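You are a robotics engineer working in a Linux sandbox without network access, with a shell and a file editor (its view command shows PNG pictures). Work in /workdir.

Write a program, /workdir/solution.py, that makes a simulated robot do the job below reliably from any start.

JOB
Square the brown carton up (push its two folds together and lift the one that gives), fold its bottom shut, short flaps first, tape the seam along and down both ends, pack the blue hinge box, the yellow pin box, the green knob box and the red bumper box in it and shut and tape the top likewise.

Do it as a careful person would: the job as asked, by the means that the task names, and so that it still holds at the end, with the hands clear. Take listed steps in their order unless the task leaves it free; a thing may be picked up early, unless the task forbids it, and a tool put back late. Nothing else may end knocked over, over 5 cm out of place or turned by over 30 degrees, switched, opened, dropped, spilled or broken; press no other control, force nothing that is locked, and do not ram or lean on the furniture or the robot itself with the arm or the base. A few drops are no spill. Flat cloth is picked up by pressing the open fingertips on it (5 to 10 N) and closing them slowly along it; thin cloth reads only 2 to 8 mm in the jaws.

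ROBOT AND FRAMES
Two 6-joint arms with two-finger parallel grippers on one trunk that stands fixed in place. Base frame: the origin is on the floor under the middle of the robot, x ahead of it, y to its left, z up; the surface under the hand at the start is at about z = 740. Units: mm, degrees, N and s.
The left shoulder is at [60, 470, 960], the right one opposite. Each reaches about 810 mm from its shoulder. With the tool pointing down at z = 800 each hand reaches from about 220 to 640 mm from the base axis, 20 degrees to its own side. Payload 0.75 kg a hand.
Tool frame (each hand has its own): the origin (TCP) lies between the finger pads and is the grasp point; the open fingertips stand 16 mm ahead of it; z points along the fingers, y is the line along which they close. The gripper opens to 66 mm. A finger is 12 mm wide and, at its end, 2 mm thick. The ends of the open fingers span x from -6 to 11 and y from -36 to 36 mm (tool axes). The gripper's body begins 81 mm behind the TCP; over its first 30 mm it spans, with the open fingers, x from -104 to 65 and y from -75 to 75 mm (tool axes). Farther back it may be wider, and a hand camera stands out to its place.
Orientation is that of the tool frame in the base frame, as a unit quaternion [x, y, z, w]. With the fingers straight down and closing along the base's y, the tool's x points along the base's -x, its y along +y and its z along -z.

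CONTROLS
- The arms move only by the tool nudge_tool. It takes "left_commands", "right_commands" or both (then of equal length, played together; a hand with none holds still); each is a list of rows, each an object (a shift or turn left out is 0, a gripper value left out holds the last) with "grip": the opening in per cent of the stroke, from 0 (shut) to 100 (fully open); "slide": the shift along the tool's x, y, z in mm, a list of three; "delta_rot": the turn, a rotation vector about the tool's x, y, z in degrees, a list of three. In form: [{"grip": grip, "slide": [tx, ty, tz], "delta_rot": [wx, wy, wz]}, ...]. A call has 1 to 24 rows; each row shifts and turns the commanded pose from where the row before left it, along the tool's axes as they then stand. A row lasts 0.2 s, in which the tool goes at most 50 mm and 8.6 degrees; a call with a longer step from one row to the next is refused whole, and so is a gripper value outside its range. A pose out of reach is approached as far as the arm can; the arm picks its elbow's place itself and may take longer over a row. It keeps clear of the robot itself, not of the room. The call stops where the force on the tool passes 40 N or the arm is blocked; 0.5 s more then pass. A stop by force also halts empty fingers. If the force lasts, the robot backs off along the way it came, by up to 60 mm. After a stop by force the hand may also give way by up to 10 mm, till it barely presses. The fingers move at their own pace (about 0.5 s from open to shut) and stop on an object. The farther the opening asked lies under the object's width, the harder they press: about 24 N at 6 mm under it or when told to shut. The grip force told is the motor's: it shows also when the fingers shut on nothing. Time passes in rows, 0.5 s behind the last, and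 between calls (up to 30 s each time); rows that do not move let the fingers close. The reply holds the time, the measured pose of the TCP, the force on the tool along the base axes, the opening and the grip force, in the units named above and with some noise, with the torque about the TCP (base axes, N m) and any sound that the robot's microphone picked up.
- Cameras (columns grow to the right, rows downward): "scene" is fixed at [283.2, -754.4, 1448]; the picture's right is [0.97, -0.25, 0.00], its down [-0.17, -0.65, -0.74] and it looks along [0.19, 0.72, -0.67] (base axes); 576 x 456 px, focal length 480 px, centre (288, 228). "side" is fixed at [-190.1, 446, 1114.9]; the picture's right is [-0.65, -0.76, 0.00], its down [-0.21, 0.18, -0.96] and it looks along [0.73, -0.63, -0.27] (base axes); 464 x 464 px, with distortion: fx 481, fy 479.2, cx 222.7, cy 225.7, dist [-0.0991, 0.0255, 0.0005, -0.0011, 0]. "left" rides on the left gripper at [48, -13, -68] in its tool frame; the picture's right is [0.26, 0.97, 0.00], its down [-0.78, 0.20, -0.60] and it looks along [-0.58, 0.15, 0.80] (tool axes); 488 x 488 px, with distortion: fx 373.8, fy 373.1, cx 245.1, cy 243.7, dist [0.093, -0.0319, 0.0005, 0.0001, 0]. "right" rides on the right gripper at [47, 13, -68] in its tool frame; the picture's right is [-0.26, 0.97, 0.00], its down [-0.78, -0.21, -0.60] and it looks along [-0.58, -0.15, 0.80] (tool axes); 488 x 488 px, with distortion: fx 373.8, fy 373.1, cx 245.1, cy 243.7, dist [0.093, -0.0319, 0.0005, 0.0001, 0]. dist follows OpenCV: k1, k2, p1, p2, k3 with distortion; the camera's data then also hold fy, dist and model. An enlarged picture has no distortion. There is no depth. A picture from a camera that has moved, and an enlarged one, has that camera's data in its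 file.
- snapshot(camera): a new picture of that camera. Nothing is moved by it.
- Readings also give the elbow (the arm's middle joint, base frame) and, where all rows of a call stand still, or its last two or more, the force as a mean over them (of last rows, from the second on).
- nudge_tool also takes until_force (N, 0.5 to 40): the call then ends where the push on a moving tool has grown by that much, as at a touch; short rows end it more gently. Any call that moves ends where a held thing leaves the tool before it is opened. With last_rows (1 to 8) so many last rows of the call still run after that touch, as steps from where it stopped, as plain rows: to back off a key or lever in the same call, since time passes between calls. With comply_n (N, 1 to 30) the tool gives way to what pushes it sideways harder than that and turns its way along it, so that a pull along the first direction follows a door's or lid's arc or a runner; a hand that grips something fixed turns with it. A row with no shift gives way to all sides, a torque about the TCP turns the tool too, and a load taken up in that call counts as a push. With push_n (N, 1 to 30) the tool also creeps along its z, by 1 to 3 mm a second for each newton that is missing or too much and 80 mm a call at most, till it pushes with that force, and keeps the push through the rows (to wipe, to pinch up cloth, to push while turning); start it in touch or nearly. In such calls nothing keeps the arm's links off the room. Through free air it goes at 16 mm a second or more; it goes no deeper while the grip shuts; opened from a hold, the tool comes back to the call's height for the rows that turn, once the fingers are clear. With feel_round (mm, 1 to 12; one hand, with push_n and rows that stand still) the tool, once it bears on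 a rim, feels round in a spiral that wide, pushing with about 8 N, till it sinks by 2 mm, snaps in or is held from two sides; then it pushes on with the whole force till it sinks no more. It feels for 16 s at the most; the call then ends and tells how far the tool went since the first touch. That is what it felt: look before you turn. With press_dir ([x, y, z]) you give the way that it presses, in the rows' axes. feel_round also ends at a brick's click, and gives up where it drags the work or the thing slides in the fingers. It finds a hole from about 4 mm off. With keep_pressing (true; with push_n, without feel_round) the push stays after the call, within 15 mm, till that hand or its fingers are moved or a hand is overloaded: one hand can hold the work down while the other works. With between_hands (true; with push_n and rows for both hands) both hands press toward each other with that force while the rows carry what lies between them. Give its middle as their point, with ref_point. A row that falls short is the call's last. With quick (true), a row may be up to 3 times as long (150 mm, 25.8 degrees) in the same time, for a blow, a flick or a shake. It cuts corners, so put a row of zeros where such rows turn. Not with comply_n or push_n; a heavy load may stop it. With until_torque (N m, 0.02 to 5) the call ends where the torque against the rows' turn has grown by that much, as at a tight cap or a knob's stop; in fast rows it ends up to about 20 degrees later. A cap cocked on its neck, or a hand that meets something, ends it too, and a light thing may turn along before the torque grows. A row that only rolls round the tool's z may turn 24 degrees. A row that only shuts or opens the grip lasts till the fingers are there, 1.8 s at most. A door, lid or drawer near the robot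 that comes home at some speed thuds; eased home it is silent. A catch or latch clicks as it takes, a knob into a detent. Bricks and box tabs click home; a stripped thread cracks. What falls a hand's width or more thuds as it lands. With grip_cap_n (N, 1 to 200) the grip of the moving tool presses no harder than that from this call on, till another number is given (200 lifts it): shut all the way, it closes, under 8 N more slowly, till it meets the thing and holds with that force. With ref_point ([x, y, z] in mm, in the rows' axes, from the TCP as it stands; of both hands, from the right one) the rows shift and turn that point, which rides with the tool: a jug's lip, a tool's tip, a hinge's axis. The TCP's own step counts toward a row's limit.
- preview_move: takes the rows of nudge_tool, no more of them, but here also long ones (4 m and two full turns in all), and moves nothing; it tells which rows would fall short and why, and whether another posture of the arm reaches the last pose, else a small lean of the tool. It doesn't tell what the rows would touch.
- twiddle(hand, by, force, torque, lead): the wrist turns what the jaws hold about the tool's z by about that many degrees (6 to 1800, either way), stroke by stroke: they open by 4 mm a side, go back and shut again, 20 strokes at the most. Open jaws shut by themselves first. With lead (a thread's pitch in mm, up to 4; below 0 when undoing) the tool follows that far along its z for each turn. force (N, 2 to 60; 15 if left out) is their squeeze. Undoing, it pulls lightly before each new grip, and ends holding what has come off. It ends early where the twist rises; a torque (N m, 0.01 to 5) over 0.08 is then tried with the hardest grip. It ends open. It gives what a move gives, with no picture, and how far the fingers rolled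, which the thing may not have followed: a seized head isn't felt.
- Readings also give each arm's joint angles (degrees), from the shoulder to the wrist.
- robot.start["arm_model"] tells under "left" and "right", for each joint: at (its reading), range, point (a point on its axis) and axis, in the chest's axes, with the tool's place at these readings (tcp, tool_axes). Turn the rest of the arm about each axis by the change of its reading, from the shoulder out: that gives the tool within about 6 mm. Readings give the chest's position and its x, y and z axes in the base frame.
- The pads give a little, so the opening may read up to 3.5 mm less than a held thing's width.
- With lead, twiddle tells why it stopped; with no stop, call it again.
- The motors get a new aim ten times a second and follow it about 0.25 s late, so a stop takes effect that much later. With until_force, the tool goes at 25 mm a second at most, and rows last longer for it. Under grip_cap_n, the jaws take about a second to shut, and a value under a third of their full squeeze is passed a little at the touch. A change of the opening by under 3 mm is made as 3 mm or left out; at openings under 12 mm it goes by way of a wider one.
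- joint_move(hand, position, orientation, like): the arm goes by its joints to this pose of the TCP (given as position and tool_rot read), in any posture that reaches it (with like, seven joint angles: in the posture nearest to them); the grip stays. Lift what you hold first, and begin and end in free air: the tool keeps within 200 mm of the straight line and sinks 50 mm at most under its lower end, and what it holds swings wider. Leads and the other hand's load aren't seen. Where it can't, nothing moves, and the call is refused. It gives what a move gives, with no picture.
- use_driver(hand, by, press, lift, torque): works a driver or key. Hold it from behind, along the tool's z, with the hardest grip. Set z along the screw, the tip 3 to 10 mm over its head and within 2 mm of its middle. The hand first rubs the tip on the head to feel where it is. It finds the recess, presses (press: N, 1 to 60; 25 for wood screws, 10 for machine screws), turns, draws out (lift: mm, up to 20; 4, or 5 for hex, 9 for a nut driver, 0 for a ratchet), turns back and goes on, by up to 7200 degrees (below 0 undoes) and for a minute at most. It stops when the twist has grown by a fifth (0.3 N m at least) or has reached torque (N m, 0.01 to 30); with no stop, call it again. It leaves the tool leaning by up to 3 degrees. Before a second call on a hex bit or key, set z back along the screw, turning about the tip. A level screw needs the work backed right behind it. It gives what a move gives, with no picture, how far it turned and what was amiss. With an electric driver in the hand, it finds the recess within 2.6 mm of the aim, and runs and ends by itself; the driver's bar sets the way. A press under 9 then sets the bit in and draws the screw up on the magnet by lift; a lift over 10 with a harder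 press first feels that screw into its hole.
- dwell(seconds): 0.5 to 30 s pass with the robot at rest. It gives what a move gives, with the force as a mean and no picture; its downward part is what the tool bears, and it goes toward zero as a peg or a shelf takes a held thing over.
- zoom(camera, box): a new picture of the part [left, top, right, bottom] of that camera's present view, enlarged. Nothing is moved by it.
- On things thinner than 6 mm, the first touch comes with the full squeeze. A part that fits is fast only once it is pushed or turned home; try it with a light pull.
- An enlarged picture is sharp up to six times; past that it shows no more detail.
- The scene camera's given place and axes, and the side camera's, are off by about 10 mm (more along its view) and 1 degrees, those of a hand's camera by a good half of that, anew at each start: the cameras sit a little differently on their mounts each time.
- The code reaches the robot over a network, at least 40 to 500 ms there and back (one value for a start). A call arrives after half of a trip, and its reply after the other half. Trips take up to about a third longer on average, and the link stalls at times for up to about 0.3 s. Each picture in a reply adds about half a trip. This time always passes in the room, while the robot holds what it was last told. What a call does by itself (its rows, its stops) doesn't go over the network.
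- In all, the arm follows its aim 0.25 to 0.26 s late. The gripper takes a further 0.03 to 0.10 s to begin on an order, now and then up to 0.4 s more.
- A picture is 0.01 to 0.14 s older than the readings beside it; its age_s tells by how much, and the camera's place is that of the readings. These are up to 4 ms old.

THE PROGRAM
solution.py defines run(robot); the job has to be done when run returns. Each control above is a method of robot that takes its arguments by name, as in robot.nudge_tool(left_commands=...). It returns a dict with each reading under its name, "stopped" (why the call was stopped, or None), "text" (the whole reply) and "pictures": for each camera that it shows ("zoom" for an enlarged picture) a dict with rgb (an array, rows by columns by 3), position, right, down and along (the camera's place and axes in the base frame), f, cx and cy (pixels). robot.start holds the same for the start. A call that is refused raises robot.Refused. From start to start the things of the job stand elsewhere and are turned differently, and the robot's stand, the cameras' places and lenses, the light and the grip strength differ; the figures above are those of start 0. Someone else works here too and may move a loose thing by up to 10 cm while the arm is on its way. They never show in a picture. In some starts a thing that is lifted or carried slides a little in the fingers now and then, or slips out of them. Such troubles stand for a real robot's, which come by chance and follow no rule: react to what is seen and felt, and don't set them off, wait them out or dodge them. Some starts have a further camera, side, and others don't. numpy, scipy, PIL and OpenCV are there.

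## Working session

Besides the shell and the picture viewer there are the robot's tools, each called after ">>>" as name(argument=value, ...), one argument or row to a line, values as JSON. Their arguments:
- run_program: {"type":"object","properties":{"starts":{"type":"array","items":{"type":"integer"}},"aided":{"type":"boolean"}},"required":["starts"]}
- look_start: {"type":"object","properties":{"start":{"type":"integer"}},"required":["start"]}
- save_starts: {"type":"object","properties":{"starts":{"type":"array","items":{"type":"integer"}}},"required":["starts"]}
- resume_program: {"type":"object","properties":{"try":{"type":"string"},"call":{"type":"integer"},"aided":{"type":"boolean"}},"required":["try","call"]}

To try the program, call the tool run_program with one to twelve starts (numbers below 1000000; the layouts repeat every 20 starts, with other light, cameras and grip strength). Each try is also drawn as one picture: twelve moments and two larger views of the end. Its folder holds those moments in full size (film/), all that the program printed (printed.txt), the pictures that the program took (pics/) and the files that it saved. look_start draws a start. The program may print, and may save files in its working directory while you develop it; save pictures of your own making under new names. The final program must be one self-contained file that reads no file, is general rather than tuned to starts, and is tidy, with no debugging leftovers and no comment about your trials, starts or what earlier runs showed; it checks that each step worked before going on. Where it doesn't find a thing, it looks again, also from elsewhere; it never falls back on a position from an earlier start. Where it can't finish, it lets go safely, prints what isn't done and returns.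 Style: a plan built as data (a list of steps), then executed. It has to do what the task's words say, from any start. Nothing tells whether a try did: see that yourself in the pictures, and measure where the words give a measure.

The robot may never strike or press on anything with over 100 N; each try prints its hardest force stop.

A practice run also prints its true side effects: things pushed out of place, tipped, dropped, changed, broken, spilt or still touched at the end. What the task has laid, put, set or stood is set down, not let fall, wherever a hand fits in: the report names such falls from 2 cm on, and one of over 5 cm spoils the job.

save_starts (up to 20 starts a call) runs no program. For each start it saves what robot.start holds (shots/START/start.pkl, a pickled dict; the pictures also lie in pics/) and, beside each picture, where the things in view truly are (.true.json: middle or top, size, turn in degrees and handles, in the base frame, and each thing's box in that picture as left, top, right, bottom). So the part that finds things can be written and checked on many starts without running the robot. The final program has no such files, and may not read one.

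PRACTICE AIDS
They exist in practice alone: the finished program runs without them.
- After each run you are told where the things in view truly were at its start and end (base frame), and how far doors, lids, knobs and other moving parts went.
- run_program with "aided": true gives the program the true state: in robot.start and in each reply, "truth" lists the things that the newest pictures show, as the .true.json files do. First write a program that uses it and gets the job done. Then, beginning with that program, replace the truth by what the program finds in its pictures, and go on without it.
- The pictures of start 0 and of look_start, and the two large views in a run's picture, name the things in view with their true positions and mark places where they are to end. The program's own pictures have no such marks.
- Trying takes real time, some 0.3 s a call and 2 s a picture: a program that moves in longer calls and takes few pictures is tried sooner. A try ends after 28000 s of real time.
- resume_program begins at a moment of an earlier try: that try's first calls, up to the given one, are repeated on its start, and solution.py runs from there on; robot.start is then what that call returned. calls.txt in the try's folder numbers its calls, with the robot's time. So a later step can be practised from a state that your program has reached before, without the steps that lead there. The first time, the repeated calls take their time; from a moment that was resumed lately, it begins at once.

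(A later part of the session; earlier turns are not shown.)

```bash
cd /workdir && cat src/00_head.py src/10_arm.py
```

```text
"""Erect a flat carton, tape its bottom, pack four boxes and tape its top.

Lengths are in mm and angles in degrees, in the robot's base frame.
"""
from contextlib import suppress
from copy import copy
from functools import cached_property
from itertools import product

import cv2
import numpy as np
from scipy.ndimage import gaussian_filter1d, map_coordinates
from scipy.optimize import least_squares
from scipy.spatial.distance import cdist
from scipy.spatial.transform import Rotation

HANDS = ("left", "right")
OTHER = {"left": "right", "right": "left"}
SIDE = {"left": 1, "right": -1}
X, Y, Z = np.eye(3)


class Failed(Exception):
    """A step did not work out."""


class Stopped(Failed):
    """The robot has cut a move short."""


class OutOfReach(Stopped):
    """The robot could not follow a row."""


# ---------------------------------------------------------------- geometry

def vec(*v):
    return np.array(v, float)


def norm(v):
    return float(np.linalg.norm(v))


def unit(v):
    v = np.asarray(v, float)
    return v / np.linalg.norm(v, axis=-1, keepdims=True)


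def sin(a):
    return np.sin(np.radians(a))


def cos(a):
    return np.cos(np.radians(a))


def atan2(y, x):
    return np.degrees(np.arctan2(y, x))


def wrap(a, period=360.0):
    return (a + period / 2) % period - period / 2


def rx(a):
    c, s = cos(a), sin(a)
    return np.array([[1, 0, 0], [0, c, -s], [0, s, c]])


def ry(a):
    c, s = cos(a), sin(a)
    return np.array([[c, 0, s], [0, 1, 0], [-s, 0, c]])


def rz(a):
    c, s = cos(a), sin(a)
    return np.array([[c, -s, 0], [s, c, 0], [0, 0, 1]])


def turn(rotvec):
    return cv2.Rodrigues(np.radians(np.asarray(rotvec, float)))[0]


def turn_of(matrix):
    return np.degrees(Rotation.from_matrix(matrix).as_rotvec())


def axes(z, y=None, x=None):
    """Axes with this z, and y (or x) as near as can be to the one given."""
    z = unit(z)
    x = unit(np.cross(y, z) if x is None else x - z * (z @ x))
    return np.column_stack([x, np.cross(z, x), z])


class Pose:
    """A rigid frame; `pose @ other` chains frames, `pose(points)` maps points.

    As a goal for a hand it may also carry the force (N) that the hand is to exert there.
    """
    force = np.zeros(3)

    def __init__(self, p=(0, 0, 0), R=None):
        self.p = np.array(p, float)
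        self.R = np.eye(3) if R is None else np.array(R, float)

    def __matmul__(self, other):
        return Pose(self(other.p), self.R @ other.R)

    def __call__(self, points):
        return np.asarray(points, float) @ self.R.T + self.p

    def __add__(self, shift):
        return Pose(self.p + shift, self.R)

    def __sub__(self, shift):
        return Pose(self.p - shift, self.R)

    def inv(self):
        return Pose(-self.R.T @ self.p, self.R.T)

    def pushing(self, force):
        pose = Pose(self.p, self.R)
        pose.force = np.asarray(force, float)
        return pose

    def back(self, distance):
        return self + -distance * self.R[:, 2]

    def turned(self, rotvec, about):
        R = turn(rotvec)
        return Pose(about + R @ (self.p - about), R @ self.R)

    def toward(self, other, share):
        return Pose(self.p + share * (other.p - self.p),
                    self.R @ turn(share * turn_of(self.R.T @ other.R))
                    ).pushing(self.force + share * (other.force - self.force))

    def gap(self, other):
        return norm(other.p - self.p), norm(turn_of(self.R.T @ other.R))

    @property
    def yaw(self):
        return atan2(self.R[1, 0], self.R[0, 0])


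def placed(x, y, z, yaw=0.0, roll=0.0):
    return Pose((x, y, z), rz(yaw) @ rx(roll))


def small_pose(six):
    return Pose(six[:3], turn(six[3:6]))


# ---------------------------------------------------------------- the robot

class Arm:
    """Kinematics of one arm, with the corrections that calibration finds.

    Joint angles are kept in the right arm's sense; the left arm mirrors them.
    """
    UPPER = vec(59.55, 0, 300)
    FORE, HAND = 300.0, 199.7
    LOW = vec(-175, -104, 2, -175, -105, -175)
    HIGH = vec(175, 70, 178, 175, 126, 175)
    STIFFNESS = vec(1350, 4500, 3800, 800, 1600, 250)   # N mm for each degree
    BODY = np.array([(0, -48, -89, 34), (0, 0, -89, 34), (0, 48, -89, 34), (46, -14, -80, 25), (46, 14, -80, 25),
                     (-74, 0, -140, 36), (0, 0, -130, 45), (0, 0, -170, 38)])   # balls: x, y, z, radius
    FRICTION = vec(0.26, 0.6, 0.43, 0.17, 0.13, 0.32)   # degrees that a joint stops short

    offset = np.zeros(3)   # of the arm's true place from the one that its readings go by

    def __init__(self, name, start):
        self.name = name
        self.mirror = vec(-1, 1, 1, -1, 1, -1) if name == "left" else np.ones(6)
        self.shoulder = vec(*start["arm_model"][name]["point"][1]) + np.round(start["chest position"])
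        self.zero = np.zeros(6)
        self.mount = Pose()
        self.given_camera = self.read_pose(start).inv() @ picture_pose(start["pictures"][name])

    def read_pose(self, reply):
        return Pose(reply[self.name + "_position"] + self.offset,
                    Rotation.from_quat(reply[self.name + "_tool_rot"]).as_matrix())

    def read_joints(self, reply):
        coarse = np.delete(reply[self.name + "_joint angles"], 2) * self.mirror
        fine = self.joints(self.read_pose(reply), coarse)
        return coarse if fine is None or np.abs(fine - coarse).max() > 1 else fine

    def links(self, q):
        """Elbow, wrist and tool pose at these joint angles."""
        upper = rz(q[0]) @ ry(q[1])
        fore = upper @ ry(q[2])
        elbow = self.shoulder + upper @ self.UPPER
        wrist = elbow + self.FORE * fore[:, 2]
        R = fore @ rz(q[3]) @ ry(q[4]) @ rz(q[5])
        return elbow, wrist, Pose(wrist + self.HAND * R[:, 2], R)

    def tool(self, q):
        return self.links(q)[2]

    def balls(self, postures, width, held):
        """Centres (for each posture) and radii of balls that fill the arm, its hand and what it holds."""
        q = np.atleast_2d(postures)
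        upper = Rotation.from_euler("ZY", q[:, :2], degrees=True)
        fore = Rotation.from_euler("ZY", np.c_[q[:, 0], q[:, 1] + q[:, 2]], degrees=True)
        R = (fore * Rotation.from_euler("ZYZ", q[:, 3:], degrees=True)).as_matrix()
        elbow = self.shoulder + upper.apply(self.UPPER)
        wrist = elbow + fore.apply(self.FORE * Z)
        fingers = [(3, s * (width / 2 + 1 + 0.22 * d), 16 - d, 5 + 0.3 * d) for s in (1, -1) for d in (5, 22, 45, 70)]
        own = np.vstack([fingers, self.BODY, *held])
        hand = wrist[:, None] + np.einsum("nij,mj->nmi", R, own[:, :3] + self.HAND * Z)
        forearm = np.linspace(wrist, elbow, 7, axis=1)
        return np.concatenate([hand, forearm], 1), np.r_[own[:, 3], [36] * 7]

    def give(self, q, force, at=None):
        """How far the soft joints have to be aimed past q to exert a force, at the TCP or at a point."""
        elbow, wrist, tool = self.links(q)
        across = rz(q[0]) @ Y
        fore = rz(q[0]) @ ry(q[1] + q[2])
        shafts = [Z, across, across, fore[:, 2], fore @ rz(q[3]) @ Y, tool.R[:, 2]]
        levers = (tool.p if at is None else at) - np.array([self.shoulder] * 2 + [elbow] + [wrist] * 3)
        return (np.cross(shafts, levers) @ force) / self.STIFFNESS

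    def sag(self, q):
        """How far the joints have to be aimed past q to carry the arm itself."""
        elbow, _, tool = self.links(q)
        return self.give(q, 12 * Z, elbow) * (0, 1, 0, 0, 0, 0) + self.give(q, 6.2 * Z, tool.back(120).p)

    def joints(self, pose, near=None):
        """Joint angles that give this tool pose, or None if it is too far."""
        w = pose.p - self.HAND * pose.R[:, 2] - self.shoulder
        r, d, a = np.hypot(w[0], w[1]), norm(w), norm(self.UPPER)
        c = (a * a + d * d - self.FORE ** 2) / (2 * a * d)
        if abs(c) > 1:
            return None
        upper = atan2(r, w[2]) - np.degrees(np.arccos(c))
        fore = atan2(r - a * sin(upper), w[2] - a * cos(upper)) % 360
        waist, lift = atan2(w[1], w[0]), upper - atan2(self.UPPER[0], self.UPPER[2])
        M = (rz(waist) @ ry(fore)).T @ pose.R
        bend = np.degrees(np.arccos(np.clip(M[2, 2], -1, 1)))
        both = [vec(waist, lift, fore - lift, atan2(s * M[1, 2], s * M[0, 2]), s * bend,
                    atan2(s * M[2, 1], -s * M[2, 0])) for s in (1, -1)]
        if near is None:
            return both[0]
        return near + min((wrap(q - near) for q in both), key=lambda dq: np.abs(dq).sum())

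    def ways(self, poses):
        """For both postures of the wrist: the margin left on a way through these poses, and the first angles.

        A straight wrist counts as a limit, too.
        """
        first = self.joints(poses[0])
        if first is None:
            return [(-99.0, None)]
        ways = []
        for start in (wrap(first), wrap(first * (1, 1, 1, 1, -1, 1) + (0, 0, 0, 180, 0, 180))):
            q, room = start, self.margin(start)
            for a, b in zip(poses, poses[1:]):
                for share in np.linspace(0, 1, 2 + int(a.gap(b)[1] / 8 + a.gap(b)[0] / 50))[1:]:
                    q = self.joints(a.toward(b, share), q)
                    room = min(room, self.margin(q), 99 if q is None else abs(q[4]))
            ways.append((room, start))
        return ways

    def room(self, poses):
        return max(room for room, _ in self.ways(poses))

    def posture(self, poses, near):
        """Joint angles for the first of these poses from which the arm can go through them all."""
        ways = [(min(room, 8) - np.abs(q - near).sum() / 200, q) for room, q in self.ways(poses) if room > 1.5]
        if not ways:
            raise Failed(f"the {self.name} hand cannot reach {poses[0].p.round()}")
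        return max(ways, key=lambda way: way[0])[1]

    def margin(self, q):
        """Degrees left to the nearest joint limit, for true joint angles."""
        if q is None:
            return -99.0
        return min((q - self.zero - self.LOW).min(), (self.HIGH - q + self.zero).min())

    @property
    def camera(self):
        """The hand camera's true pose in the tool frame."""
        return self.mount @ self.given_camera


def picture_pose(picture):
    R = np.column_stack([picture["right"], picture["down"], picture["along"]])
    return Pose(picture["position"], Rotation.from_matrix(R).as_matrix())


class View:
    """A picture together with the pose and the lens of its camera."""

    def __init__(self, picture, camera):
        self.camera = camera
        self.rgb = picture["rgb"]
        self.given = self.pose = picture_pose(picture)
        self.focal = vec(picture["f"], picture.get("fy", picture["f"]))
        self.centre = vec(picture["cx"], picture["cy"])
        self.dist = np.array(picture.get("dist", np.zeros(5)), float)
        self.joints = None   # as read, of the camera's arm
        self.robot = None    # centres and radii of balls that fill what shows of the robot

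    def pixels(self, points, pose=None):
        """Where points show; those behind or far beside the camera land far outside."""
        local = (pose or self.pose).inv()(points)
        xy = local[..., :2] / np.maximum(local[..., 2:], 1e-3)
        r2 = np.minimum((xy ** 2).sum(-1, keepdims=True), 1.5)
        xy = xy * (1 + self.dist[0] * r2 + self.dist[1] * r2 ** 2)
        return np.clip(xy * self.focal + self.centre - 0.5, -1e4, 1e4)

    def local_rays(self, pixels):
        xy = seen = (np.asarray(pixels, float) + 0.5 - self.centre) / self.focal
        for _ in range(6):
            r2 = (xy ** 2).sum(-1, keepdims=True)
            xy = seen / (1 + self.dist[0] * r2 + self.dist[1] * r2 ** 2)
        return unit(np.concatenate([xy, np.ones_like(xy[..., :1])], -1))

    def on_level(self, pixels, z):
        """The points at height z that show at these pixels."""
        rays = self.local_rays(pixels) @ self.pose.R.T
        return self.pose.p + rays * (z - self.pose.p[2]) / np.minimum(rays[..., 2:], -1e-3)

    def inside(self, pixels, border=3):
        size = vec(*self.rgb.shape[1::-1])
        return ((pixels >= border) & (pixels <= size - 1 - border)).all(-1)


class Rig:
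    """Moves the two arms in true (calibrated) coordinates and takes their pictures.

    The joints are soft, so each command is aimed off by what friction, sag and
    the wanted force will take away.
    """
    STROKE = 66.0
    sounds = ""
    PARKED = {"left": vec(-15, -25, 115, 0, 85, -15), "right": vec(15, -25, 115, 0, 85, 15)}

    def __init__(self, robot):
        self.robot = robot
        self.reply = robot.start
        self.arms = {h: Arm(h, robot.start) for h in HANDS}
        self.sent, self.aim, self.push, self.trend, self.trim, self.load = {}, {}, {}, {}, {}, {}
        self.held = {hand: [] for hand in HANDS}   # balls in the tool frame
        self.point = {hand: np.zeros(3) for hand in HANDS}   # where in the tool frame forces act
        self.blocks = {}                           # the things to keep clear of, by name
        for hand in HANDS:
            self.load[hand] = (0.0, np.zeros(3))
            self.take_over(hand)

    def take_over(self, hand):
        """The robot has dropped its command and holds the measured pose."""
        self.sent[hand] = self.arms[hand].read_pose(self.reply)
        self.aim[hand] = self.arms[hand].read_joints(self.reply)
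        self.push[hand], self.trend[hand], self.trim[hand] = np.zeros(3), np.zeros(6), np.zeros(6)

    def shift(self, by):
        """The arms have turned out to stand this far from where they were taken to."""
        for hand, arm in self.arms.items():
            arm.shoulder, arm.offset, self.sent[hand] = arm.shoulder + by, arm.offset + by, self.sent[hand] + by

    def joints(self, hand):
        return self.arms[hand].read_joints(self.reply) + self.arms[hand].zero

    def pose(self, hand):
        return self.arms[hand].tool(self.joints(hand))

    def aimed(self, hand):
        return self.arms[hand].tool(self.aim[hand] + self.arms[hand].zero).pushing(self.push[hand])

    def width(self, hand):
        return self.reply[hand + "_gripper_width"]

    def call(self, control, **arguments):
        self.reply = getattr(self.robot, control)(**arguments)
        self.sounds += str(self.reply.get("heard", ""))
        return self.reply

    def heard(self):
        """The sounds since this was last asked."""
        sounds, self.sounds = self.sounds, ""
        return sounds

    def wait(self, seconds=0.5):
        self.call("dwell", seconds=seconds)

    def grip(self, hand, width, **options):
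        """Set the opening in mm; returns the opening that the fingers came to."""
        rows = [{"grip": float(np.clip(100 * width / self.STROKE, 0, 100))}]
        self.call("nudge_tool", **{hand + "_commands": rows}, **options)
        if self.reply["stopped"]:
            self.take_over(hand)
        return self.width(hand)

    def command(self, hand, q, force):
        """The pose to send so that the arm comes to these true joint angles."""
        arm, (weight, middle) = self.arms[hand], self.load[hand]
        read = q - arm.zero
        self.trend[hand] = np.clip(self.trend[hand] + (read - self.aim[hand]) / 0.2, -1, 1)
        self.aim[hand], self.push[hand] = read, force
        return arm.tool(read + arm.FRICTION * self.trend[hand] + self.trim[hand] + arm.sag(q)
                        + arm.give(q, force, arm.tool(q)(self.point[hand]))
                        + arm.give(q, weight * Z, arm.tool(q)(middle)))

    def play(self, tracks):
        """Run equally long lists of (true joint angles, force)."""
        rows = {h: [] for h in tracks}
        for points in zip(*tracks.values()):
            goals = {h: self.command(h, *point) for h, point in zip(tracks, points)}
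            count = max(1, int(np.ceil(max(np.divide(self.sent[h].gap(goals[h]), (48, 8.3)).max() for h in goals))))
            for hand, goal in goals.items():
                for left in range(count, 0, -1):
                    pose = self.sent[hand].toward(goal, 1 / left)
                    step, self.sent[hand] = self.sent[hand].inv() @ pose, pose
                    rows[hand].append({"slide": step.p.tolist(), "delta_rot": turn_of(step.R).tolist()})
        for first in range(0, len(rows[hand]), 24):
            self.call("nudge_tool", **{h + "_commands": r[first:first + 24] for h, r in rows.items()})
            if self.reply["stopped"]:
                for hand in tracks:
                    self.take_over(hand)
                raise Stopped(self.reply["stopped"])
            if "out of reach" in self.reply["text"]:
                for hand in tracks:
                    self.take_over(hand)
                    with suppress(self.robot.Refused):
                        self.jump(hand, self.joints(hand))
                raise OutOfReach("the arm cannot follow its way")

    def tracks(self, paths, step=35.0, swing=7.0):
        """Joint angles and forces along straight lines through equally many poses for each hand."""
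        here = {h: self.aimed(h) for h in paths}
        tracks = {h: [(self.aim[h] + self.arms[h].zero, None)] for h in paths}
        for goals in zip(*paths.values()):
            gaps = np.array([(*here[h].gap(goal), norm(goal.force - here[h].force)) for h, goal in zip(paths, goals)])
            done, stride = 0.0, 1 / max(1, np.ceil((gaps / (step, swing, step)).max()))
            while done < 0.9999:
                for share in np.minimum(1, done + stride / 2 ** np.arange(6)):
                    poses = {h: here[h].toward(goal, share) for h, goal in zip(paths, goals)}
                    joints = {h: self.arms[h].joints(poses[h], tracks[h][-1][0]) for h in paths}
                    for hand, q in joints.items():
                        if self.arms[hand].margin(q) < 1.5:
                            raise Failed(f"the {hand} hand cannot reach {poses[hand].p.round()}")
                    if all(np.abs(q - tracks[h][-1][0]).max() < 11 for h, q in joints.items()):
                        break
                for hand in paths:
                    tracks[hand].append((joints[hand], poses[hand].force))
                done = share
            here = dict(zip(paths, goals))
        return {h: track[1:] for h, track in tracks.items()}

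    def move_both(self, paths, step=35.0, swing=7.0):
        self.play(self.tracks(paths, step, swing))

    def move(self, hand, *poses, **pace):
        self.move_both({hand: poses}, **pace)

    def swing(self, goals, step=38.0):
        """Go to these true joint angles (a set for each hand), straight in joint space."""
        starts = {h: self.aim[h] + self.arms[h].zero for h in goals}
        count = 1
        for hand, goal in goals.items():
            self.trim[hand] = np.zeros(6)
            poses = [self.arms[hand].tool(q) for q in np.linspace(starts[hand], goal, 13)]
            gaps = np.array([a.gap(b) for a, b in zip(poses, poses[1:])])
            count = max(count, int(np.ceil(12 * (gaps / (step, step / 5)).max())))
        self.play({h: [(q, np.zeros(3)) for q in np.linspace(starts[h], goal, count + 1)[1:]]
                   for h, goal in goals.items()})

    def solids(self, but=()):
        return [solid for name, thing in self.blocks.items() if name not in but for solid in thing.solids()]

    def balls(self, hand):
        centres, radii = self.arms[hand].balls(self.joints(hand), self.width(hand), self.held[hand])
        return centres[0], radii

    def clearance(self, hand, postures, but=()):
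        """For each posture, how near the arm comes to a block or to the other arm."""
        centres, radii = self.arms[hand].balls(postures, self.width(hand), self.held[hand])
        theirs, sizes = self.balls(OTHER[hand])
        gaps = [(cdist(centres.reshape(-1, 3), theirs) - sizes).min(1).reshape(len(centres), -1)]
        for pose, half in self.solids(but):
            beyond = np.abs(pose.inv()(centres)) - half
            gaps.append(np.linalg.norm(np.maximum(beyond, 0), axis=-1) + np.minimum(beyond.max(-1), 0))
        return (np.min(gaps, 0) - radii).min(1)

    def route(self, hand, goal, room=30.0):
        """Postures to swing through so that the arm gets to the goal clear of everything."""
        arm, weights = self.arms[hand], vec(7, 7, 5, 2.5, 3.5, 1.5)
        ends = np.array([self.aim[hand] + arm.zero, goal])
        near = self.clearance(hand, ends) - 2

        def length(*postures):
            return np.linalg.norm(np.diff(postures, axis=0) * weights, axis=1).sum()

        def free(a, b):
            postures = np.linspace(a, b, 2 + int(length(a, b) / 15))
            away = np.linalg.norm((postures[:, None] - ends) * weights, axis=-1)
            return (self.clearance(hand, postures) >= np.minimum(room, (near + 0.12 * away).min(1))).all()

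        if free(*ends):
            return [goal]
        random, reached, routes = np.random.default_rng(0), ([], []), []
        for i in range(900):
            middle = ends[0] + random.uniform() * (ends[1] - ends[0])
            via = np.clip(middle + random.normal(size=6) * (50 + i / 3) / weights,
                          arm.LOW + arm.zero + 5, arm.HIGH + arm.zero - 5)
            linked = [free(end, via) for end in ends]
            if all(linked):
                routes.append([via, goal])
            elif any(linked):
                side = linked.index(True)
                reached[side].append(via)
                for other in sorted(reached[1 - side], key=lambda q: length(q, via))[:2]:
                    if free(via, other):
                        routes.append([other, via, goal] if side else [via, other, goal])
            if len(routes) >= 12:
                break
        if not routes:
            raise Failed(f"the {hand} arm finds no free way")
        return min(routes, key=lambda vias: length(ends[0], *vias))

    def ease(self, hand, poses, but=()):
        """The least of the degrees left to the joints on a way, and the millimetres of room where it starts."""
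        return max(room if q is None else min(room, self.clearance(hand, q, but)[0])
                   for room, q in self.arms[hand].ways(poses))

    def travel(self, hand, *poses, step=38.0):
        """Go through free air to the first of these poses, in a posture that suits them all."""
        self.go(hand, self.arms[hand].posture(poses, self.joints(hand)), step)

    def go(self, hand, goal, step=38.0):
        for q in self.route(hand, goal):
            try:
                self.swing({hand: q}, step)
            except OutOfReach:   # rows cannot always lead the wrist through its straight posture
                self.jump(hand, q)
        shift, twist = self.pose(hand).gap(self.aimed(hand))
        if shift > 18 or twist > 6 or np.abs(self.joints(hand) - goal).max() > 30:
            self.jump(hand, goal)

    def back_off(self, hand):
        """Draw the empty hand back, the way that leaves it the most room."""
        pose = self.aimed(hand)
        ways = [pose.back(60), pose + 60 * Z, pose.back(30) + 30 * Z]
        joints = [self.arms[hand].joints(way, self.joints(hand)) for way in ways]
        rooms = [self.clearance(hand, q)[0] if self.arms[hand].margin(q) > 3 else -np.inf for q in joints]
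        with suppress(Failed):
            self.move(hand, ways[np.argmax(rooms)], step=12)

    def parked(self, hand):
        return norm(self.joints(hand) - self.PARKED[hand]) < 10

    def park(self, *hands):
        for hand in hands:
            self.go(hand, self.PARKED[hand])

    def jump(self, hand, q):
        """Let the robot find its own way to these true joint angles; the command is then known exactly."""
        arm = self.arms[hand]
        pose = arm.tool(q - arm.zero)
        self.call("joint_move", hand=hand, position=(pose.p - arm.offset).tolist(),
                  orientation=Rotation.from_matrix(pose.R).as_quat().tolist(),
                  like=np.insert((q - arm.zero) * arm.mirror, 2, 0).tolist())
        self.take_over(hand)
        if not self.reply["stopped"]:
            self.sent[hand], self.aim[hand] = pose, q - arm.zero

    def settle(self, hands, within=1.0, tries=4):
        """In free air, aim off by what the joints still fall short."""
        for _ in range(tries):
            off = [h for h in hands if max(self.pose(h).gap(self.aimed(h))) > within]
            if not off:
                return
            for hand in off:
                miss = self.aim[hand] - self.arms[hand].read_joints(self.reply)
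                self.trim[hand] = self.trim[hand] + 0.8 * miss
                self.trend[hand] = np.clip(self.trend[hand] + miss / 0.4, -1, 1)
            self.move_both({h: [self.aimed(h)] for h in off})

    def look(self, hand):
        view = View(self.robot.snapshot(camera=hand)["pictures"][hand], hand)
        arm = self.arms[hand]
        view.joints = arm.read_joints(self.reply)
        view.robot = [np.concatenate([own[:8], other]) for own, other in zip(self.balls(hand), self.balls(OTHER[hand]))]
        view.pose = self.true_camera(view, arm.zero, arm.mount)
        return view

    def true_camera(self, view, zero, mount):
        arm = self.arms[view.camera]
        return arm.tool(view.joints + zero) @ mount @ arm.tool(view.joints).inv() @ (view.given + arm.offset)
```

```bash
cd /workdir && cat src/50_erect.py src/55_shut.py
```

```text
# ---------------------------------------------------------------- squaring and moving the carton

def fingertip(point, along, camera, finger=0, width=66.0):
    """The tool's pose with the end of its fingers (finger 1 or -1: of that one alone) at a point."""
    R = axes(along, x=camera)
    return Pose(point - R @ vec(3, finger * (width / 2 + 1), 16), R)


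def down(heading, pitch):
    return unit(heading) * cos(pitch) - Z * sin(pitch)


def at_level(point, z):
    return vec(point[0], point[1], z)


def slide_flat(job, goal):
    """Press both hands' fingertips on the flat carton and slide it; from far off the right hand does it alone."""
    rig, start = job.rig, job.carton.pose
    path = [start.toward(goal, share) for share in np.linspace(0, 1, 5)]

    def ease(tip):
        way = [pose @ tip for pose in (start + 50 * Z, *path, goal + 50 * Z)]
        return min(15, *[rig.ease("left", poses, but=("carton", "table")) for poses in (way, way[1:], way[-2::-1])])

    lefts = [fingertip(vec(x, x / 28 - 7.8, 40), cos(pitch) * ry(-heading) @ -X + sin(pitch) * Y, -Y)
             for x, pitch, heading in product((130, 100, 160), (60, 50, 70), (25, 10, 40))]
    tips = {"left": max(lefts, key=ease), "right": fingertip(vec(-110, -6.5, 0), Y, Z)}
    if ease(tips["left"]) < 3:
        tips = {"right": fingertip(-6.5 * Y, Y, Z)}
    ways = {hand: [pose @ tip for pose in path] for hand, tip in tips.items()}
    pulls = {hand: (way[-1].p - way[0].p) * 2 / max(10, norm(way[-1].p - way[0].p)) for hand, way in ways.items()}
    for hand, way in ways.items():
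        rig.grip(hand, 0)
        rig.travel(hand, way[0] + 50 * Z, *way, way[-1] + 50 * Z)
    rig.move_both({h: [way[0] + 10 * Z] for h, way in ways.items()})
    rig.move_both({h: [way[0], way[0].pushing(-6 * Z)] for h, way in ways.items()}, step=5)
    rig.move_both({h: [pose.pushing(pulls[h] - 6 * Z) for pose in way] for h, way in ways.items()}, step=12, swing=3)
    note(job, "slid")
    rig.move_both({h: [way[-1], way[-1] + 50 * Z] for h, way in ways.items()}, step=15)
    job.carton.pose = goal
    rig.park("left")


def bring_flat(job, goal):
    """Bring the flat carton to where both hands reach its folds."""
    for _ in range(6):
        shift, twist = see(job, job.carton).gap(goal)
        if shift < 10 and twist < 3.5:
            return
        slide_flat(job, goal)
    raise Failed("the flat carton does not slide into place")


class Folds:
    """The two hands at the flat carton's folds, as the angle between its walls opens from 2 degrees."""

    def __init__(self, job):
        self.rig, pose = job.rig, job.carton.pose
        self.left, _, self.front = pose.R.T
        self.angle = 90 - job.carton.skew
        self.hinge = at_level(pose.p, TABLE) + self.left * (Carton.HALF_LENGTH + Carton.HALF_WIDTH * cos(self.angle))
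        self.hinge += self.hinge - self.low_fold(self.angle)
        self.raised = dict.fromkeys(HANDS, 0.0)   # how much too high each hand feels the table

    def low_fold(self, angle):
        """It is pushed to the right as the carton opens, to where both hands can clamp the tube."""
        return self.hinge - self.left * np.interp(angle, (25, 70), (0, 100))

    def high_fold(self, angle):
        return (self.low_fold(angle) + (Carton.CARD + 2 * Carton.HALF_WIDTH * sin(angle)) * Z
                - 2 * (Carton.HALF_LENGTH + Carton.HALF_WIDTH * cos(angle)) * self.left)

    def stop(self, angle, out=0.0, up=0.0):
        up = up + self.raised["left"] + np.interp(angle, (20, 45), (2.5, 7))
        point = self.low_fold(angle) + (1 + out) * self.left + up * Z
        return fingertip(point, down(-self.left, np.interp(angle, (40, 70), (66, 42))), self.front, 1, 2)

    def lift(self, angle, out=0.0, up=0.0):
        point = self.high_fold(angle) - out * self.left + (self.raised["right"] + up) * Z
        return fingertip(point, down(self.left, 70), self.front, -1)

    def feel_table(self):
        """The folds only give where they are pushed within 2 mm of their creases."""
        rig, height = self.rig, self.high_fold(2)[2] - TABLE - 0.4

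        def touch(up):
            return {"left": self.stop(2, 12, up - 1.7), "right": self.lift(2, 14, up - height)}

        rig.grip("left", 0)
        rig.travel("left", touch(60)["left"], self.stop(2), self.stop(97))
        rig.travel("right", touch(60)["right"], self.lift(2), self.lift(90), self.lift(134))
        rig.move_both({h: [pose] for h, pose in touch(10).items()}, step=15)
        rig.move_both({h: [pose, pose.pushing(-6 * Z)] for h, pose in touch(-2).items()}, step=4)
        note(self.job, "touch firm")
        rig.move_both({h: [pose.pushing(-3 * Z)] for h, pose in touch(-1).items()}, step=4)
        note(self.job, "touch light")
        self.raised = {h: rig.pose(h).p[2] - pose.p[2] for h, pose in touch(0).items()}

    def squeeze(self, angles, forces):
        paths = {"left": [], "right": []}
        for angle, force in zip(angles, forces):
            push = (force * unit(self.low_fold(angle) + Carton.CARD * Z - self.high_fold(angle))
                    - np.interp(angle, (70, 90), (0, 3)) * Z)
            press = np.interp(angle, (20, 45), (4, 1))
            paths["left"].append(self.stop(angle).pushing(-(push @ self.left) * self.left - press * Z))
            paths["right"].append(self.lift(angle).pushing(push))
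        self.rig.move_both(paths, step=6)
        self.angle = angles[-1]

    def span(self):
        return norm(self.rig.pose("left")(vec(3, 2, 16)) - self.rig.pose("right")(vec(3, -34, 16)))

    def open(self, force):
        """Squeeze and lift; True if the folds came as much nearer to each other as they must."""
        angle = self.angle
        self.rig.move_both({"left": [self.stop(angle, 10).pushing(-3 * Z)], "right": [self.lift(angle, 10)]}, step=5)
        self.rig.settle(["right"], 0.8)
        self.squeeze((angle, angle), (4, force))
        before = self.span()
        angles = np.linspace(angle, max(angle + 5, 36), 8)[1:]
        forces = np.interp(angles, (12, 25, 50), (force, 10, 7))
        self.squeeze(angles, forces)
        nearer = np.diff([norm(self.high_fold(a) - self.low_fold(a)) for a in (angles[-1], angle)])[0]
        note(self.job, f"opening: nearer {before - self.span():.1f} of {nearer:.1f} raised {np.array(list(self.raised.values()))}")
        if abs(before - self.span() - nearer) < 10:
            return True
        self.squeeze(np.r_[angles[::-1], angle], np.r_[forces[::-1], 0])
        self.rig.move_both({"left": [self.stop(angle, 10), self.stop(angle, 10, 60)],
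                            "right": [self.lift(angle, 10), self.lift(angle, 10, 60)]}, step=15)
        return False

    def overbend(self, until):
        """The walls spring back by some 45 degrees, so they are held that far past square for a while."""
        rig, left = self.rig, self.left
        self.squeeze([a for a in (42, 48, 55, 62, 70, 80, 90) if a > self.angle] + [97], [7] * 8)
        rig.move("right", self.lift(97).pushing(2 * left - 8 * Z))
        rig.move("left", self.stop(97, 10), self.stop(97, 40, 60), self.stop(97, 150, 150))
        rig.move("right", *[self.lift(a).pushing(np.interp(a, (97, 125), (2, 0)) * left
                                                 - np.interp(a, (97, 125), (8, 5)) * Z)
                            for a in np.linspace(97, until, 9)], step=10)
        rig.wait(4)
        note(self.job, "overbent")
        rig.move("right", *[self.lift(a).pushing(-np.interp(a, (88, 135), (0, 5)) * Z) for a in np.linspace(until, 88, 10)],
                 self.lift(88, 30, 10), self.lift(88, 100, 60), step=10)


def square_up(job, place):
    """Push the two folds together, lift the right one and bend the walls past square."""
    carton = job.carton
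    for higher, force in ((0, 18), (-2, 22), (2, 22), (0, 26)):
        if abs(carton.skew) <= 15:
            return
        if carton.skew > 70:
            bring_flat(job, place)
        folds = Folds(job)
        folds.job = job
        folds.feel_table()
        folds.raised["right"] += higher
        if folds.open(force if folds.angle < 12 else 10):
            break
        job.rig.park("left")
        see(job, carton)
    else:
        raise Failed("the carton does not open")
    folds.overbend(134)
    carton.pose = Pose(folds.low_fold(90) - Carton.HALF_LENGTH * folds.left + Carton.FLANK * Z, carton.pose.R)
    carton.skew = 0.0
    see(job, job.carton)
    if abs(carton.skew) > 15:
        raise Failed("the carton does not stay square")


def clamp(pose, hand, at, roll, pitch, gap=0.0, force=0.0):
    """A hand's two fingertips on its end wall, at (y, z); with no roll they lie across the tube."""
    inward = -SIDE[hand] * X
    R = rx(roll) @ axes(down(inward, pitch), x=-Z)
    end = vec(3 - 5 * np.clip(pitch / 12, -1, 1), 0, 16)
    return (pose @ Pose(vec(0, *at) - (Carton.END + gap) * inward - R @ end, R)).pushing(force * pose.R @ inward)


def carry(job, path, at, rolls, pitches, force, width):
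    """Clamp the carton between the two hands and take it through these poses."""
    rig = job.rig

    def hands(*stations):
        return {h: [clamp(path[i] + up * Z, h, at, roll, pitches[i], gap, push) for i, gap, push, up in stations]
                for h, roll in zip(HANDS, rolls)}

    before, after = hands((0, 20, 0, 30), (0, 20, 0, 0)), hands((-1, 22, 0, 0), (-1, 25, 0, 60))
    held = hands(*[(i, 0, force, 0) for i in range(len(path))])
    for hand in HANDS:
        rig.grip(hand, width)
        rig.travel(hand, *before[hand], *held[hand], *after[hand])
    rig.move_both(before)
    rig.move_both(hands((0, 0, 0, 0), (0, 0, force, 0)), step=5)
    note(job, "tips clamped")
    for i in range(1, len(path) - 1):
        with suppress(Stopped):   # it cannot be let go of in the air
            rig.move_both({h: [poses[i]] for h, poses in held.items()}, step=12, swing=4)
        if i in (2, 3, 5): note(job, f"tips {i}")
    rig.move_both(hands((-1, 0, force, -1), (-1, 0, 0, 0), (-1, 22, 0, 0)), step=4)
    rig.move_both(after)


def confirm(job, was):
    """See that the carton has been turned over, and does not rather lie or stand as it did."""
    carton = job.carton
    job.rig.park("left")
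    picture = look_at(job.rig, "right", corners(carton.solids() + was.solids()), [], but=(carton.name,))
    if picture and recognise(picture, was, to_beat=recognise(picture, carton)):
        vars(carton).update(vars(was))
        raise Failed("the carton has slipped from the hands")
    see(job, carton)


def stand_up(job, goal):
    """Stand the open tube on its top flaps."""
    was, start = copy(job.carton), job.carton.pose
    if not was.lying:
        return
    swung = [Pose((start + 85 * Z).toward(goal + 35 * Z, share).p, start.toward(goal, share).R)
             for share in (0.2, 0.5, 0.8, 1)]
    path = [start, start + 40 * Z, *swung, goal + 8 * Z, goal]
    carry(job, path, (-22, 0), (0, 180), np.zeros(len(path)), 6, 66)
    job.carton.pose = goal
    confirm(job, was)


def drag(job, goal):
    """Pinch the standing near flap and drag the carton to its place."""
    rig, carton = job.rig, job.carton
    for _ in range(3):
        shift, twist = carton.pose.gap(goal)
        if shift < 12 and twist < 4:
            return
        path = [carton.pose.toward(goal, share) for share in np.linspace(0, 1, 7)]
        flap = Pose((0, Carton.FLANK - Carton.CARD / 2, Carton.LONG_CREASE), rx(carton.upper[Carton.NEAR]))
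        pinches = [flap @ Pose((Carton.FLAP - 8) * Z, axes(-Z, x=s * X)) for s in (1, -1)]
        pinch = max(pinches, key=lambda pinch: rig.arms["right"].room([pose @ pinch for pose in path]))
        poses = [pose @ pinch for pose in path]
        rig.grip("right", 40)
        rig.travel("right", poses[0].back(60), *poses)
        rig.move("right", poses[0], step=12)
        rig.grip("right", 0, grip_cap_n=14)
        note(job, "pinched")
        rig.move("right", *[pose + 2 * Z for pose in poses], poses[-1], step=10, swing=4)
        rig.grip("right", 40, grip_cap_n=200)
        rig.move("right", poses[-1].back(60), step=15)
        carton.pose = path[-1]
        see(job, job.carton)
    raise Failed("the carton does not follow the hand")


def tip_over(job, goal):
    """Lay the carton, shut end up, on its far wall, so that its open end faces the robot.

    The hands roll the way that it would swing by itself, and their fingers stay on the walls if it does.
    """
    carton = job.carton
    was, start = copy(carton), carton.pose
    if was.lying:
        return
    swung = [placed(*(start.p + share * (goal.p - start.p))[:2], TABLE + height,
                    start.yaw + min(1, 1.6 * share) * wrap(goal.yaw - start.yaw), roll)
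             for share, height, roll in ((0.1, 156, 12), (0.35, 180, 35), (0.6, 184, 60), (0.8, 152, 80), (1, 112, 90))]
    path = [start, *swung, goal @ Pose(R=rx(180))]
    carry(job, path, (46, 14), (-40, -30), (18, 15, 5, 0, 6, 12, 12), 14, 34)
    carton.pose, carton.upper, carton.lower, carton.taped = goal, np.zeros(4), 90.0, False
    confirm(job, was)


def raise_up(job, goal):
    """Pinch the lying carton's upper flap and roll the carton onto its bottom."""
    rig, carton = job.rig, job.carton
    was, start, ways = copy(carton), carton.pose, []
    if not was.lying:
        return
    for camera, slant, bend in product((1, -1), (0, 20, 40, -20), (0, 15)):
        poses = []
        for share in np.linspace(0, 1, 9):
            tilt = 90 * (1 - share)
            pose = placed(*(start.p + share * (goal.p - start.p))[:2],
                          TABLE + Carton.FLANK * sin(tilt) + (Carton.LID + 1.6) * cos(tilt),
                          start.yaw + share * wrap(goal.yaw - start.yaw), -tilt)
            crease = Pose((0, Carton.CARD / 2 - Carton.FLANK, Carton.LONG_CREASE), rx(bend * (1 - share)))
            poses.append(pose @ crease @ Pose(76 * Z, ry(-slant) @ axes(-Z, x=camera * X)))
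        room = rig.ease("right", [poses[0].back(40), *poses], but=("carton",))
        ways.append((min(25, room) - 0.1 * (bend + abs(slant)), poses))
    poses = max(ways, key=lambda way: way[0])[1]
    rig.grip("right", 66)
    rig.travel("right", poses[0].back(40), *poses)
    rig.move("right", poses[0], step=10)
    rig.grip("right", 0, grip_cap_n=20)
    note(job, "pinched")
    with suppress(Stopped):
        rig.move("right", *poses[1:], step=12, swing=4)
    rig.grip("right", 40, grip_cap_n=200)
    rig.move("right", rig.aimed("right").back(60), step=15)
    carton.pose = goal
    confirm(job, was)


# ---------------------------------------------------------------- folding an end shut

def on_flap(side, angle, radius, gap=0.0):
    """A point on an upper flap's outer face, in the carton's frame, and that face's normal."""
    out = (X, Y, -X, -Y)[side]
    reach, crease = (Carton.FLANK, Carton.LONG_CREASE) if side % 2 else (Carton.END, Carton.SHORT_CREASE)
    normal, along = out * cos(angle) + Z * sin(angle), Z * cos(angle) - out * sin(angle)
    return (reach - Carton.CARD / 2) * out + crease * Z + radius * along + (2 + gap) * normal, normal


def fold_short_flaps(job):
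    """Both hands bend the short flaps far past flat, since the card springs back."""
    rig, carton = job.rig, job.carton

    def push(hand, angle, force=0.0, gap=0.0):
        side = Carton.LEFT if hand == "left" else Carton.RIGHT
        point, normal = on_flap(side, angle, np.interp(angle, (0, 90), (65, 55)), gap)
        along = down(-SIDE[hand] * X, np.interp(angle, (0, 135), (40, 64)))
        return (carton.pose @ fingertip(point, along, Z)).pushing(-force * carton.pose.R @ normal)

    paths = {h: [push(h, 0, 0, 25)] + [push(h, a, 4 * min(1, a / 50)) for a in np.linspace(0, 124, 14)] for h in HANDS}
    for hand in HANDS:
        rig.grip(hand, 0)
        rig.travel(hand, *paths[hand])
    rig.move_both(paths, step=8)
    rig.wait(4)
    note(job, "overbent")
    rig.move_both({h: [push(h, 105), push(h, 85), push(h, 60), push(h, 60).back(90)] for h in HANDS}, step=12)
    carton.upper[Carton.SHORT] = 75
    rig.park("left")
    see(job, job.carton)
    if carton.upper[Carton.SHORT].min() < 55:
        raise Failed("a short flap does not stay folded")


def wedge_short_flaps(job):
    """The right hand's jaws open between the short flaps' edges, beside the far flap's sweep, and take them down flat."""
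    rig, carton = job.rig, job.carton
    if carton.upper[Carton.FAR] > 40:   # it keeps them down already
        return

    def wedge(z, twist):
        return carton.pose @ fingertip(vec(0, 37, z), -Z, rz(twist) @ -Y)

    angle = carton.upper[Carton.SHORT].mean()
    depth = 2 + (Carton.END - Carton.CARD / 2 - Carton.FLAP * sin(angle) - 34.5) / 0.445   # the fingers taper
    entry, end = Carton.SHORT_CREASE + Carton.FLAP * cos(angle) - depth, Carton.SHORT_CREASE - 2 - depth
    twist = max(range(-12, 13), key=lambda t: min(2.5, rig.arms["right"].room([wedge(175, t), wedge(20, t)])) - abs(t) / 20)
    rig.grip("right", 36)
    rig.travel("right", wedge(175, twist), wedge(20, twist))
    rig.move("right", wedge(100, twist))
    rig.settle(["right"], 1.5)
    rig.move("right", wedge(entry, twist), step=10)
    rig.grip("right", 66)
    rig.move("right", *[wedge(z, twist).pushing(-3 * Z) for z in (min(entry, end + 9), end)], step=5)
    job.wedged = True
    if rig.width("right") > 63:
        raise Failed("the fingers miss the short flaps' edges")
    rig.grip("right", rig.width("right") + 3)
    rig.move("right", wedge(end, twist).pushing(-2 * Z))
    rig.settle(["right"], 2.5, tries=2)
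    carton.upper[Carton.SHORT] = 90
    note(job, f"wedged twist {twist}")
    see(job, carton, "left")


CRADLE = axes((-0.71, 0.36, -0.6), y=vec(0, 0.857, 0.515))   # one finger on the far flap, one beside the far wall
UPPER_TIP, LOWER_TIP = vec(3, 34, 16), vec(3, -34, 16)


def far_radius(angle):
    """The finger starts near the flap's edge and slides inward, so that the other one clears the wall."""
    return np.interp(angle, (20, 55, 85), (72, 61, 55))


def push_far(pose, angle, force=0.0, gap=0.0, inward=0.0):
    point, _ = on_flap(Carton.FAR, angle, far_radius(angle), gap)
    _, normal = on_flap(Carton.FAR, angle - np.interp(angle, (10, 30, 75, 90), (0, 6, 6, 0)), 0)
    return (pose @ Pose(point + 55 * X - CRADLE @ UPPER_TIP, CRADLE)).pushing(pose.R @ (inward * Y - force * normal))


def push_near(pose, angle, force=0.0, gap=0.0):
    point, _ = on_flap(Carton.NEAR, angle, np.interp(angle, (35, 90), (75, 53)), gap)
    _, normal = on_flap(Carton.NEAR, min(90, angle + 18), 0)
    return (pose @ fingertip(point - 45 * X, -Z, X, -1)).pushing(-force * pose.R @ normal)


def hold_seam(pose, up=0.0, force=0.0, x=45.0):
    """The left hand's open fingers, one on each long flap."""
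    return (pose @ fingertip(vec(x, 0, Carton.LID + up), down(-X, 40), Z)).pushing(-force * Z)


def flap_angle(side, tip):
    """How far a long flap is folded that a fingertip (in the carton's frame) lies on."""
    return atan2(Carton.FLANK - tip[1] * (1 if side == Carton.NEAR else -1), tip[2] - Carton.LONG_CREASE)


def spring(angle, rest):
    """The share of its full torque that a flap, at rest at one angle, puts up at another."""
    return np.clip((angle - rest) / max(10, rest), 0, 1)


def fold_far_flap(job):
    """The left hand folds the far flap, while the right hand keeps the carton from sliding."""
    rig, carton, pose = job.rig, job.carton, job.carton.pose
    angle = rest = carton.upper[Carton.FAR]
    rig.grip("left", 66)
    rig.travel("left", push_far(pose, rest, gap=25), *[push_far(pose, a) for a in np.linspace(rest, 90, 7)])
    rig.move("left", push_far(pose, rest), step=8)
    torque = 460.0
    for _ in range(14):
        goal = min(angle + 12, 88)
        rig.move("left", *[push_far(pose, a, torque / far_radius(a) * spring(a, rest))
                           for a in np.linspace(angle, goal, 4)[1:]], step=7)
        angle = carton.upper[Carton.FAR] = max(rest, flap_angle(Carton.FAR, pose.inv()(rig.pose("left")(UPPER_TIP))))
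        note(job, f"goal {goal:.0f} felt {angle:.0f} torque {torque:.0f} tip {pose.inv()(rig.pose('left')(UPPER_TIP))}")
        if angle >= 80:
            break
        torque = np.clip(torque + np.clip((goal - angle - 1) * 12, -60, 90), 250, 850)
    else:
        raise Failed("the far flap does not fold")
    rig.move("left", push_far(pose, 90, 12, inward=1), step=6)
    carton.upper[[*Carton.SHORT, Carton.FAR]] = 90
    if job.wedged:
        pull_wedge(job)
    see(job, carton)
    carton.pose = pose


def pull_wedge(job):
    job.wedged, pose = False, job.rig.aimed("right")
    job.rig.grip("right", 40)
    job.rig.move("right", pose + 25 * Z, pose + 145 * Z, step=15)


def hold_flaps(job):
    rig, pose = job.rig, job.carton.pose
    if not job.flaps_held:
        rig.grip("left", 66)
        rig.travel("left", hold_seam(pose, 35, x=50), hold_seam(pose))
        rig.move("left", hold_seam(pose, 8), hold_seam(pose), hold_seam(pose, force=18), step=6)
        job.flaps_held, job.carton.upper = True, np.full(4, 90.0)


def fold_near_flap(job):
    """The right hand folds the near flap against the left hand, which then holds both down."""
    rig, carton = job.rig, job.carton
    first = carton.pose

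    def felt():   # the left hand's lower finger lies on the far wall
        carton.pose = first + first.R[:, 1] * (first.inv()(rig.pose("left")(LOWER_TIP))[1] + Carton.FLANK + 2)
        return carton.pose

    pose, force = felt(), 6.0
    angle = rest = carton.upper[Carton.NEAR]
    rig.grip("right", 66)
    rig.travel("right", push_near(pose, rest, gap=22) + 50 * Z, *[push_near(pose, a) for a in np.linspace(rest, 90, 7)])
    rig.move("right", push_near(pose, rest, gap=22), push_near(pose, rest), step=10)
    for _ in range(12):
        goal = min(angle + 15, 90)
        path = [push_near(pose, a, force * spring(a, rest)) for a in np.linspace(angle, goal, 4)[1:]]
        rig.move_both({"right": path,
                       "left": [push_far(first, 90, 12, inward=1.5 - p.force @ first.R[:, 1]) for p in path]}, step=7)
        pose = felt()
        angle = carton.upper[Carton.NEAR] = max(rest, flap_angle(Carton.NEAR, pose.inv()(rig.pose("right")(LOWER_TIP))))
        note(job, f"goal {goal:.0f} felt {angle:.0f} force {force:.1f}")
        if angle >= 80:
            break
        force = np.clip(force + np.clip((goal - angle - 3) * 0.1, -1, 1), 5, 11)
    else:
        raise Failed("the near flap does not fold")
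    rig.move_both({"right": [push_near(pose, 90, 16)], "left": [push_far(first, 90, 9, inward=1)]}, step=5)
    pose, carton.upper[Carton.NEAR] = felt(), 90
    rig.move("left", push_far(pose, 90), *[push_far(pose, 90, gap=gap) - 20 * pose.R[:, 1] for gap in (25, 60)], step=10)
    note(job, "left off")
    hold_flaps(job)
    rig.move("right", push_near(pose, 90), push_near(pose, 90, gap=50), step=10)
    see(job, job.carton)
    if max(carton.pose.inv()(rig.pose("left")([UPPER_TIP, LOWER_TIP]))[:, 2]) > Carton.LID + 14:
        job.flaps_held = False
        raise Failed("the long flaps do not lie flat")
```

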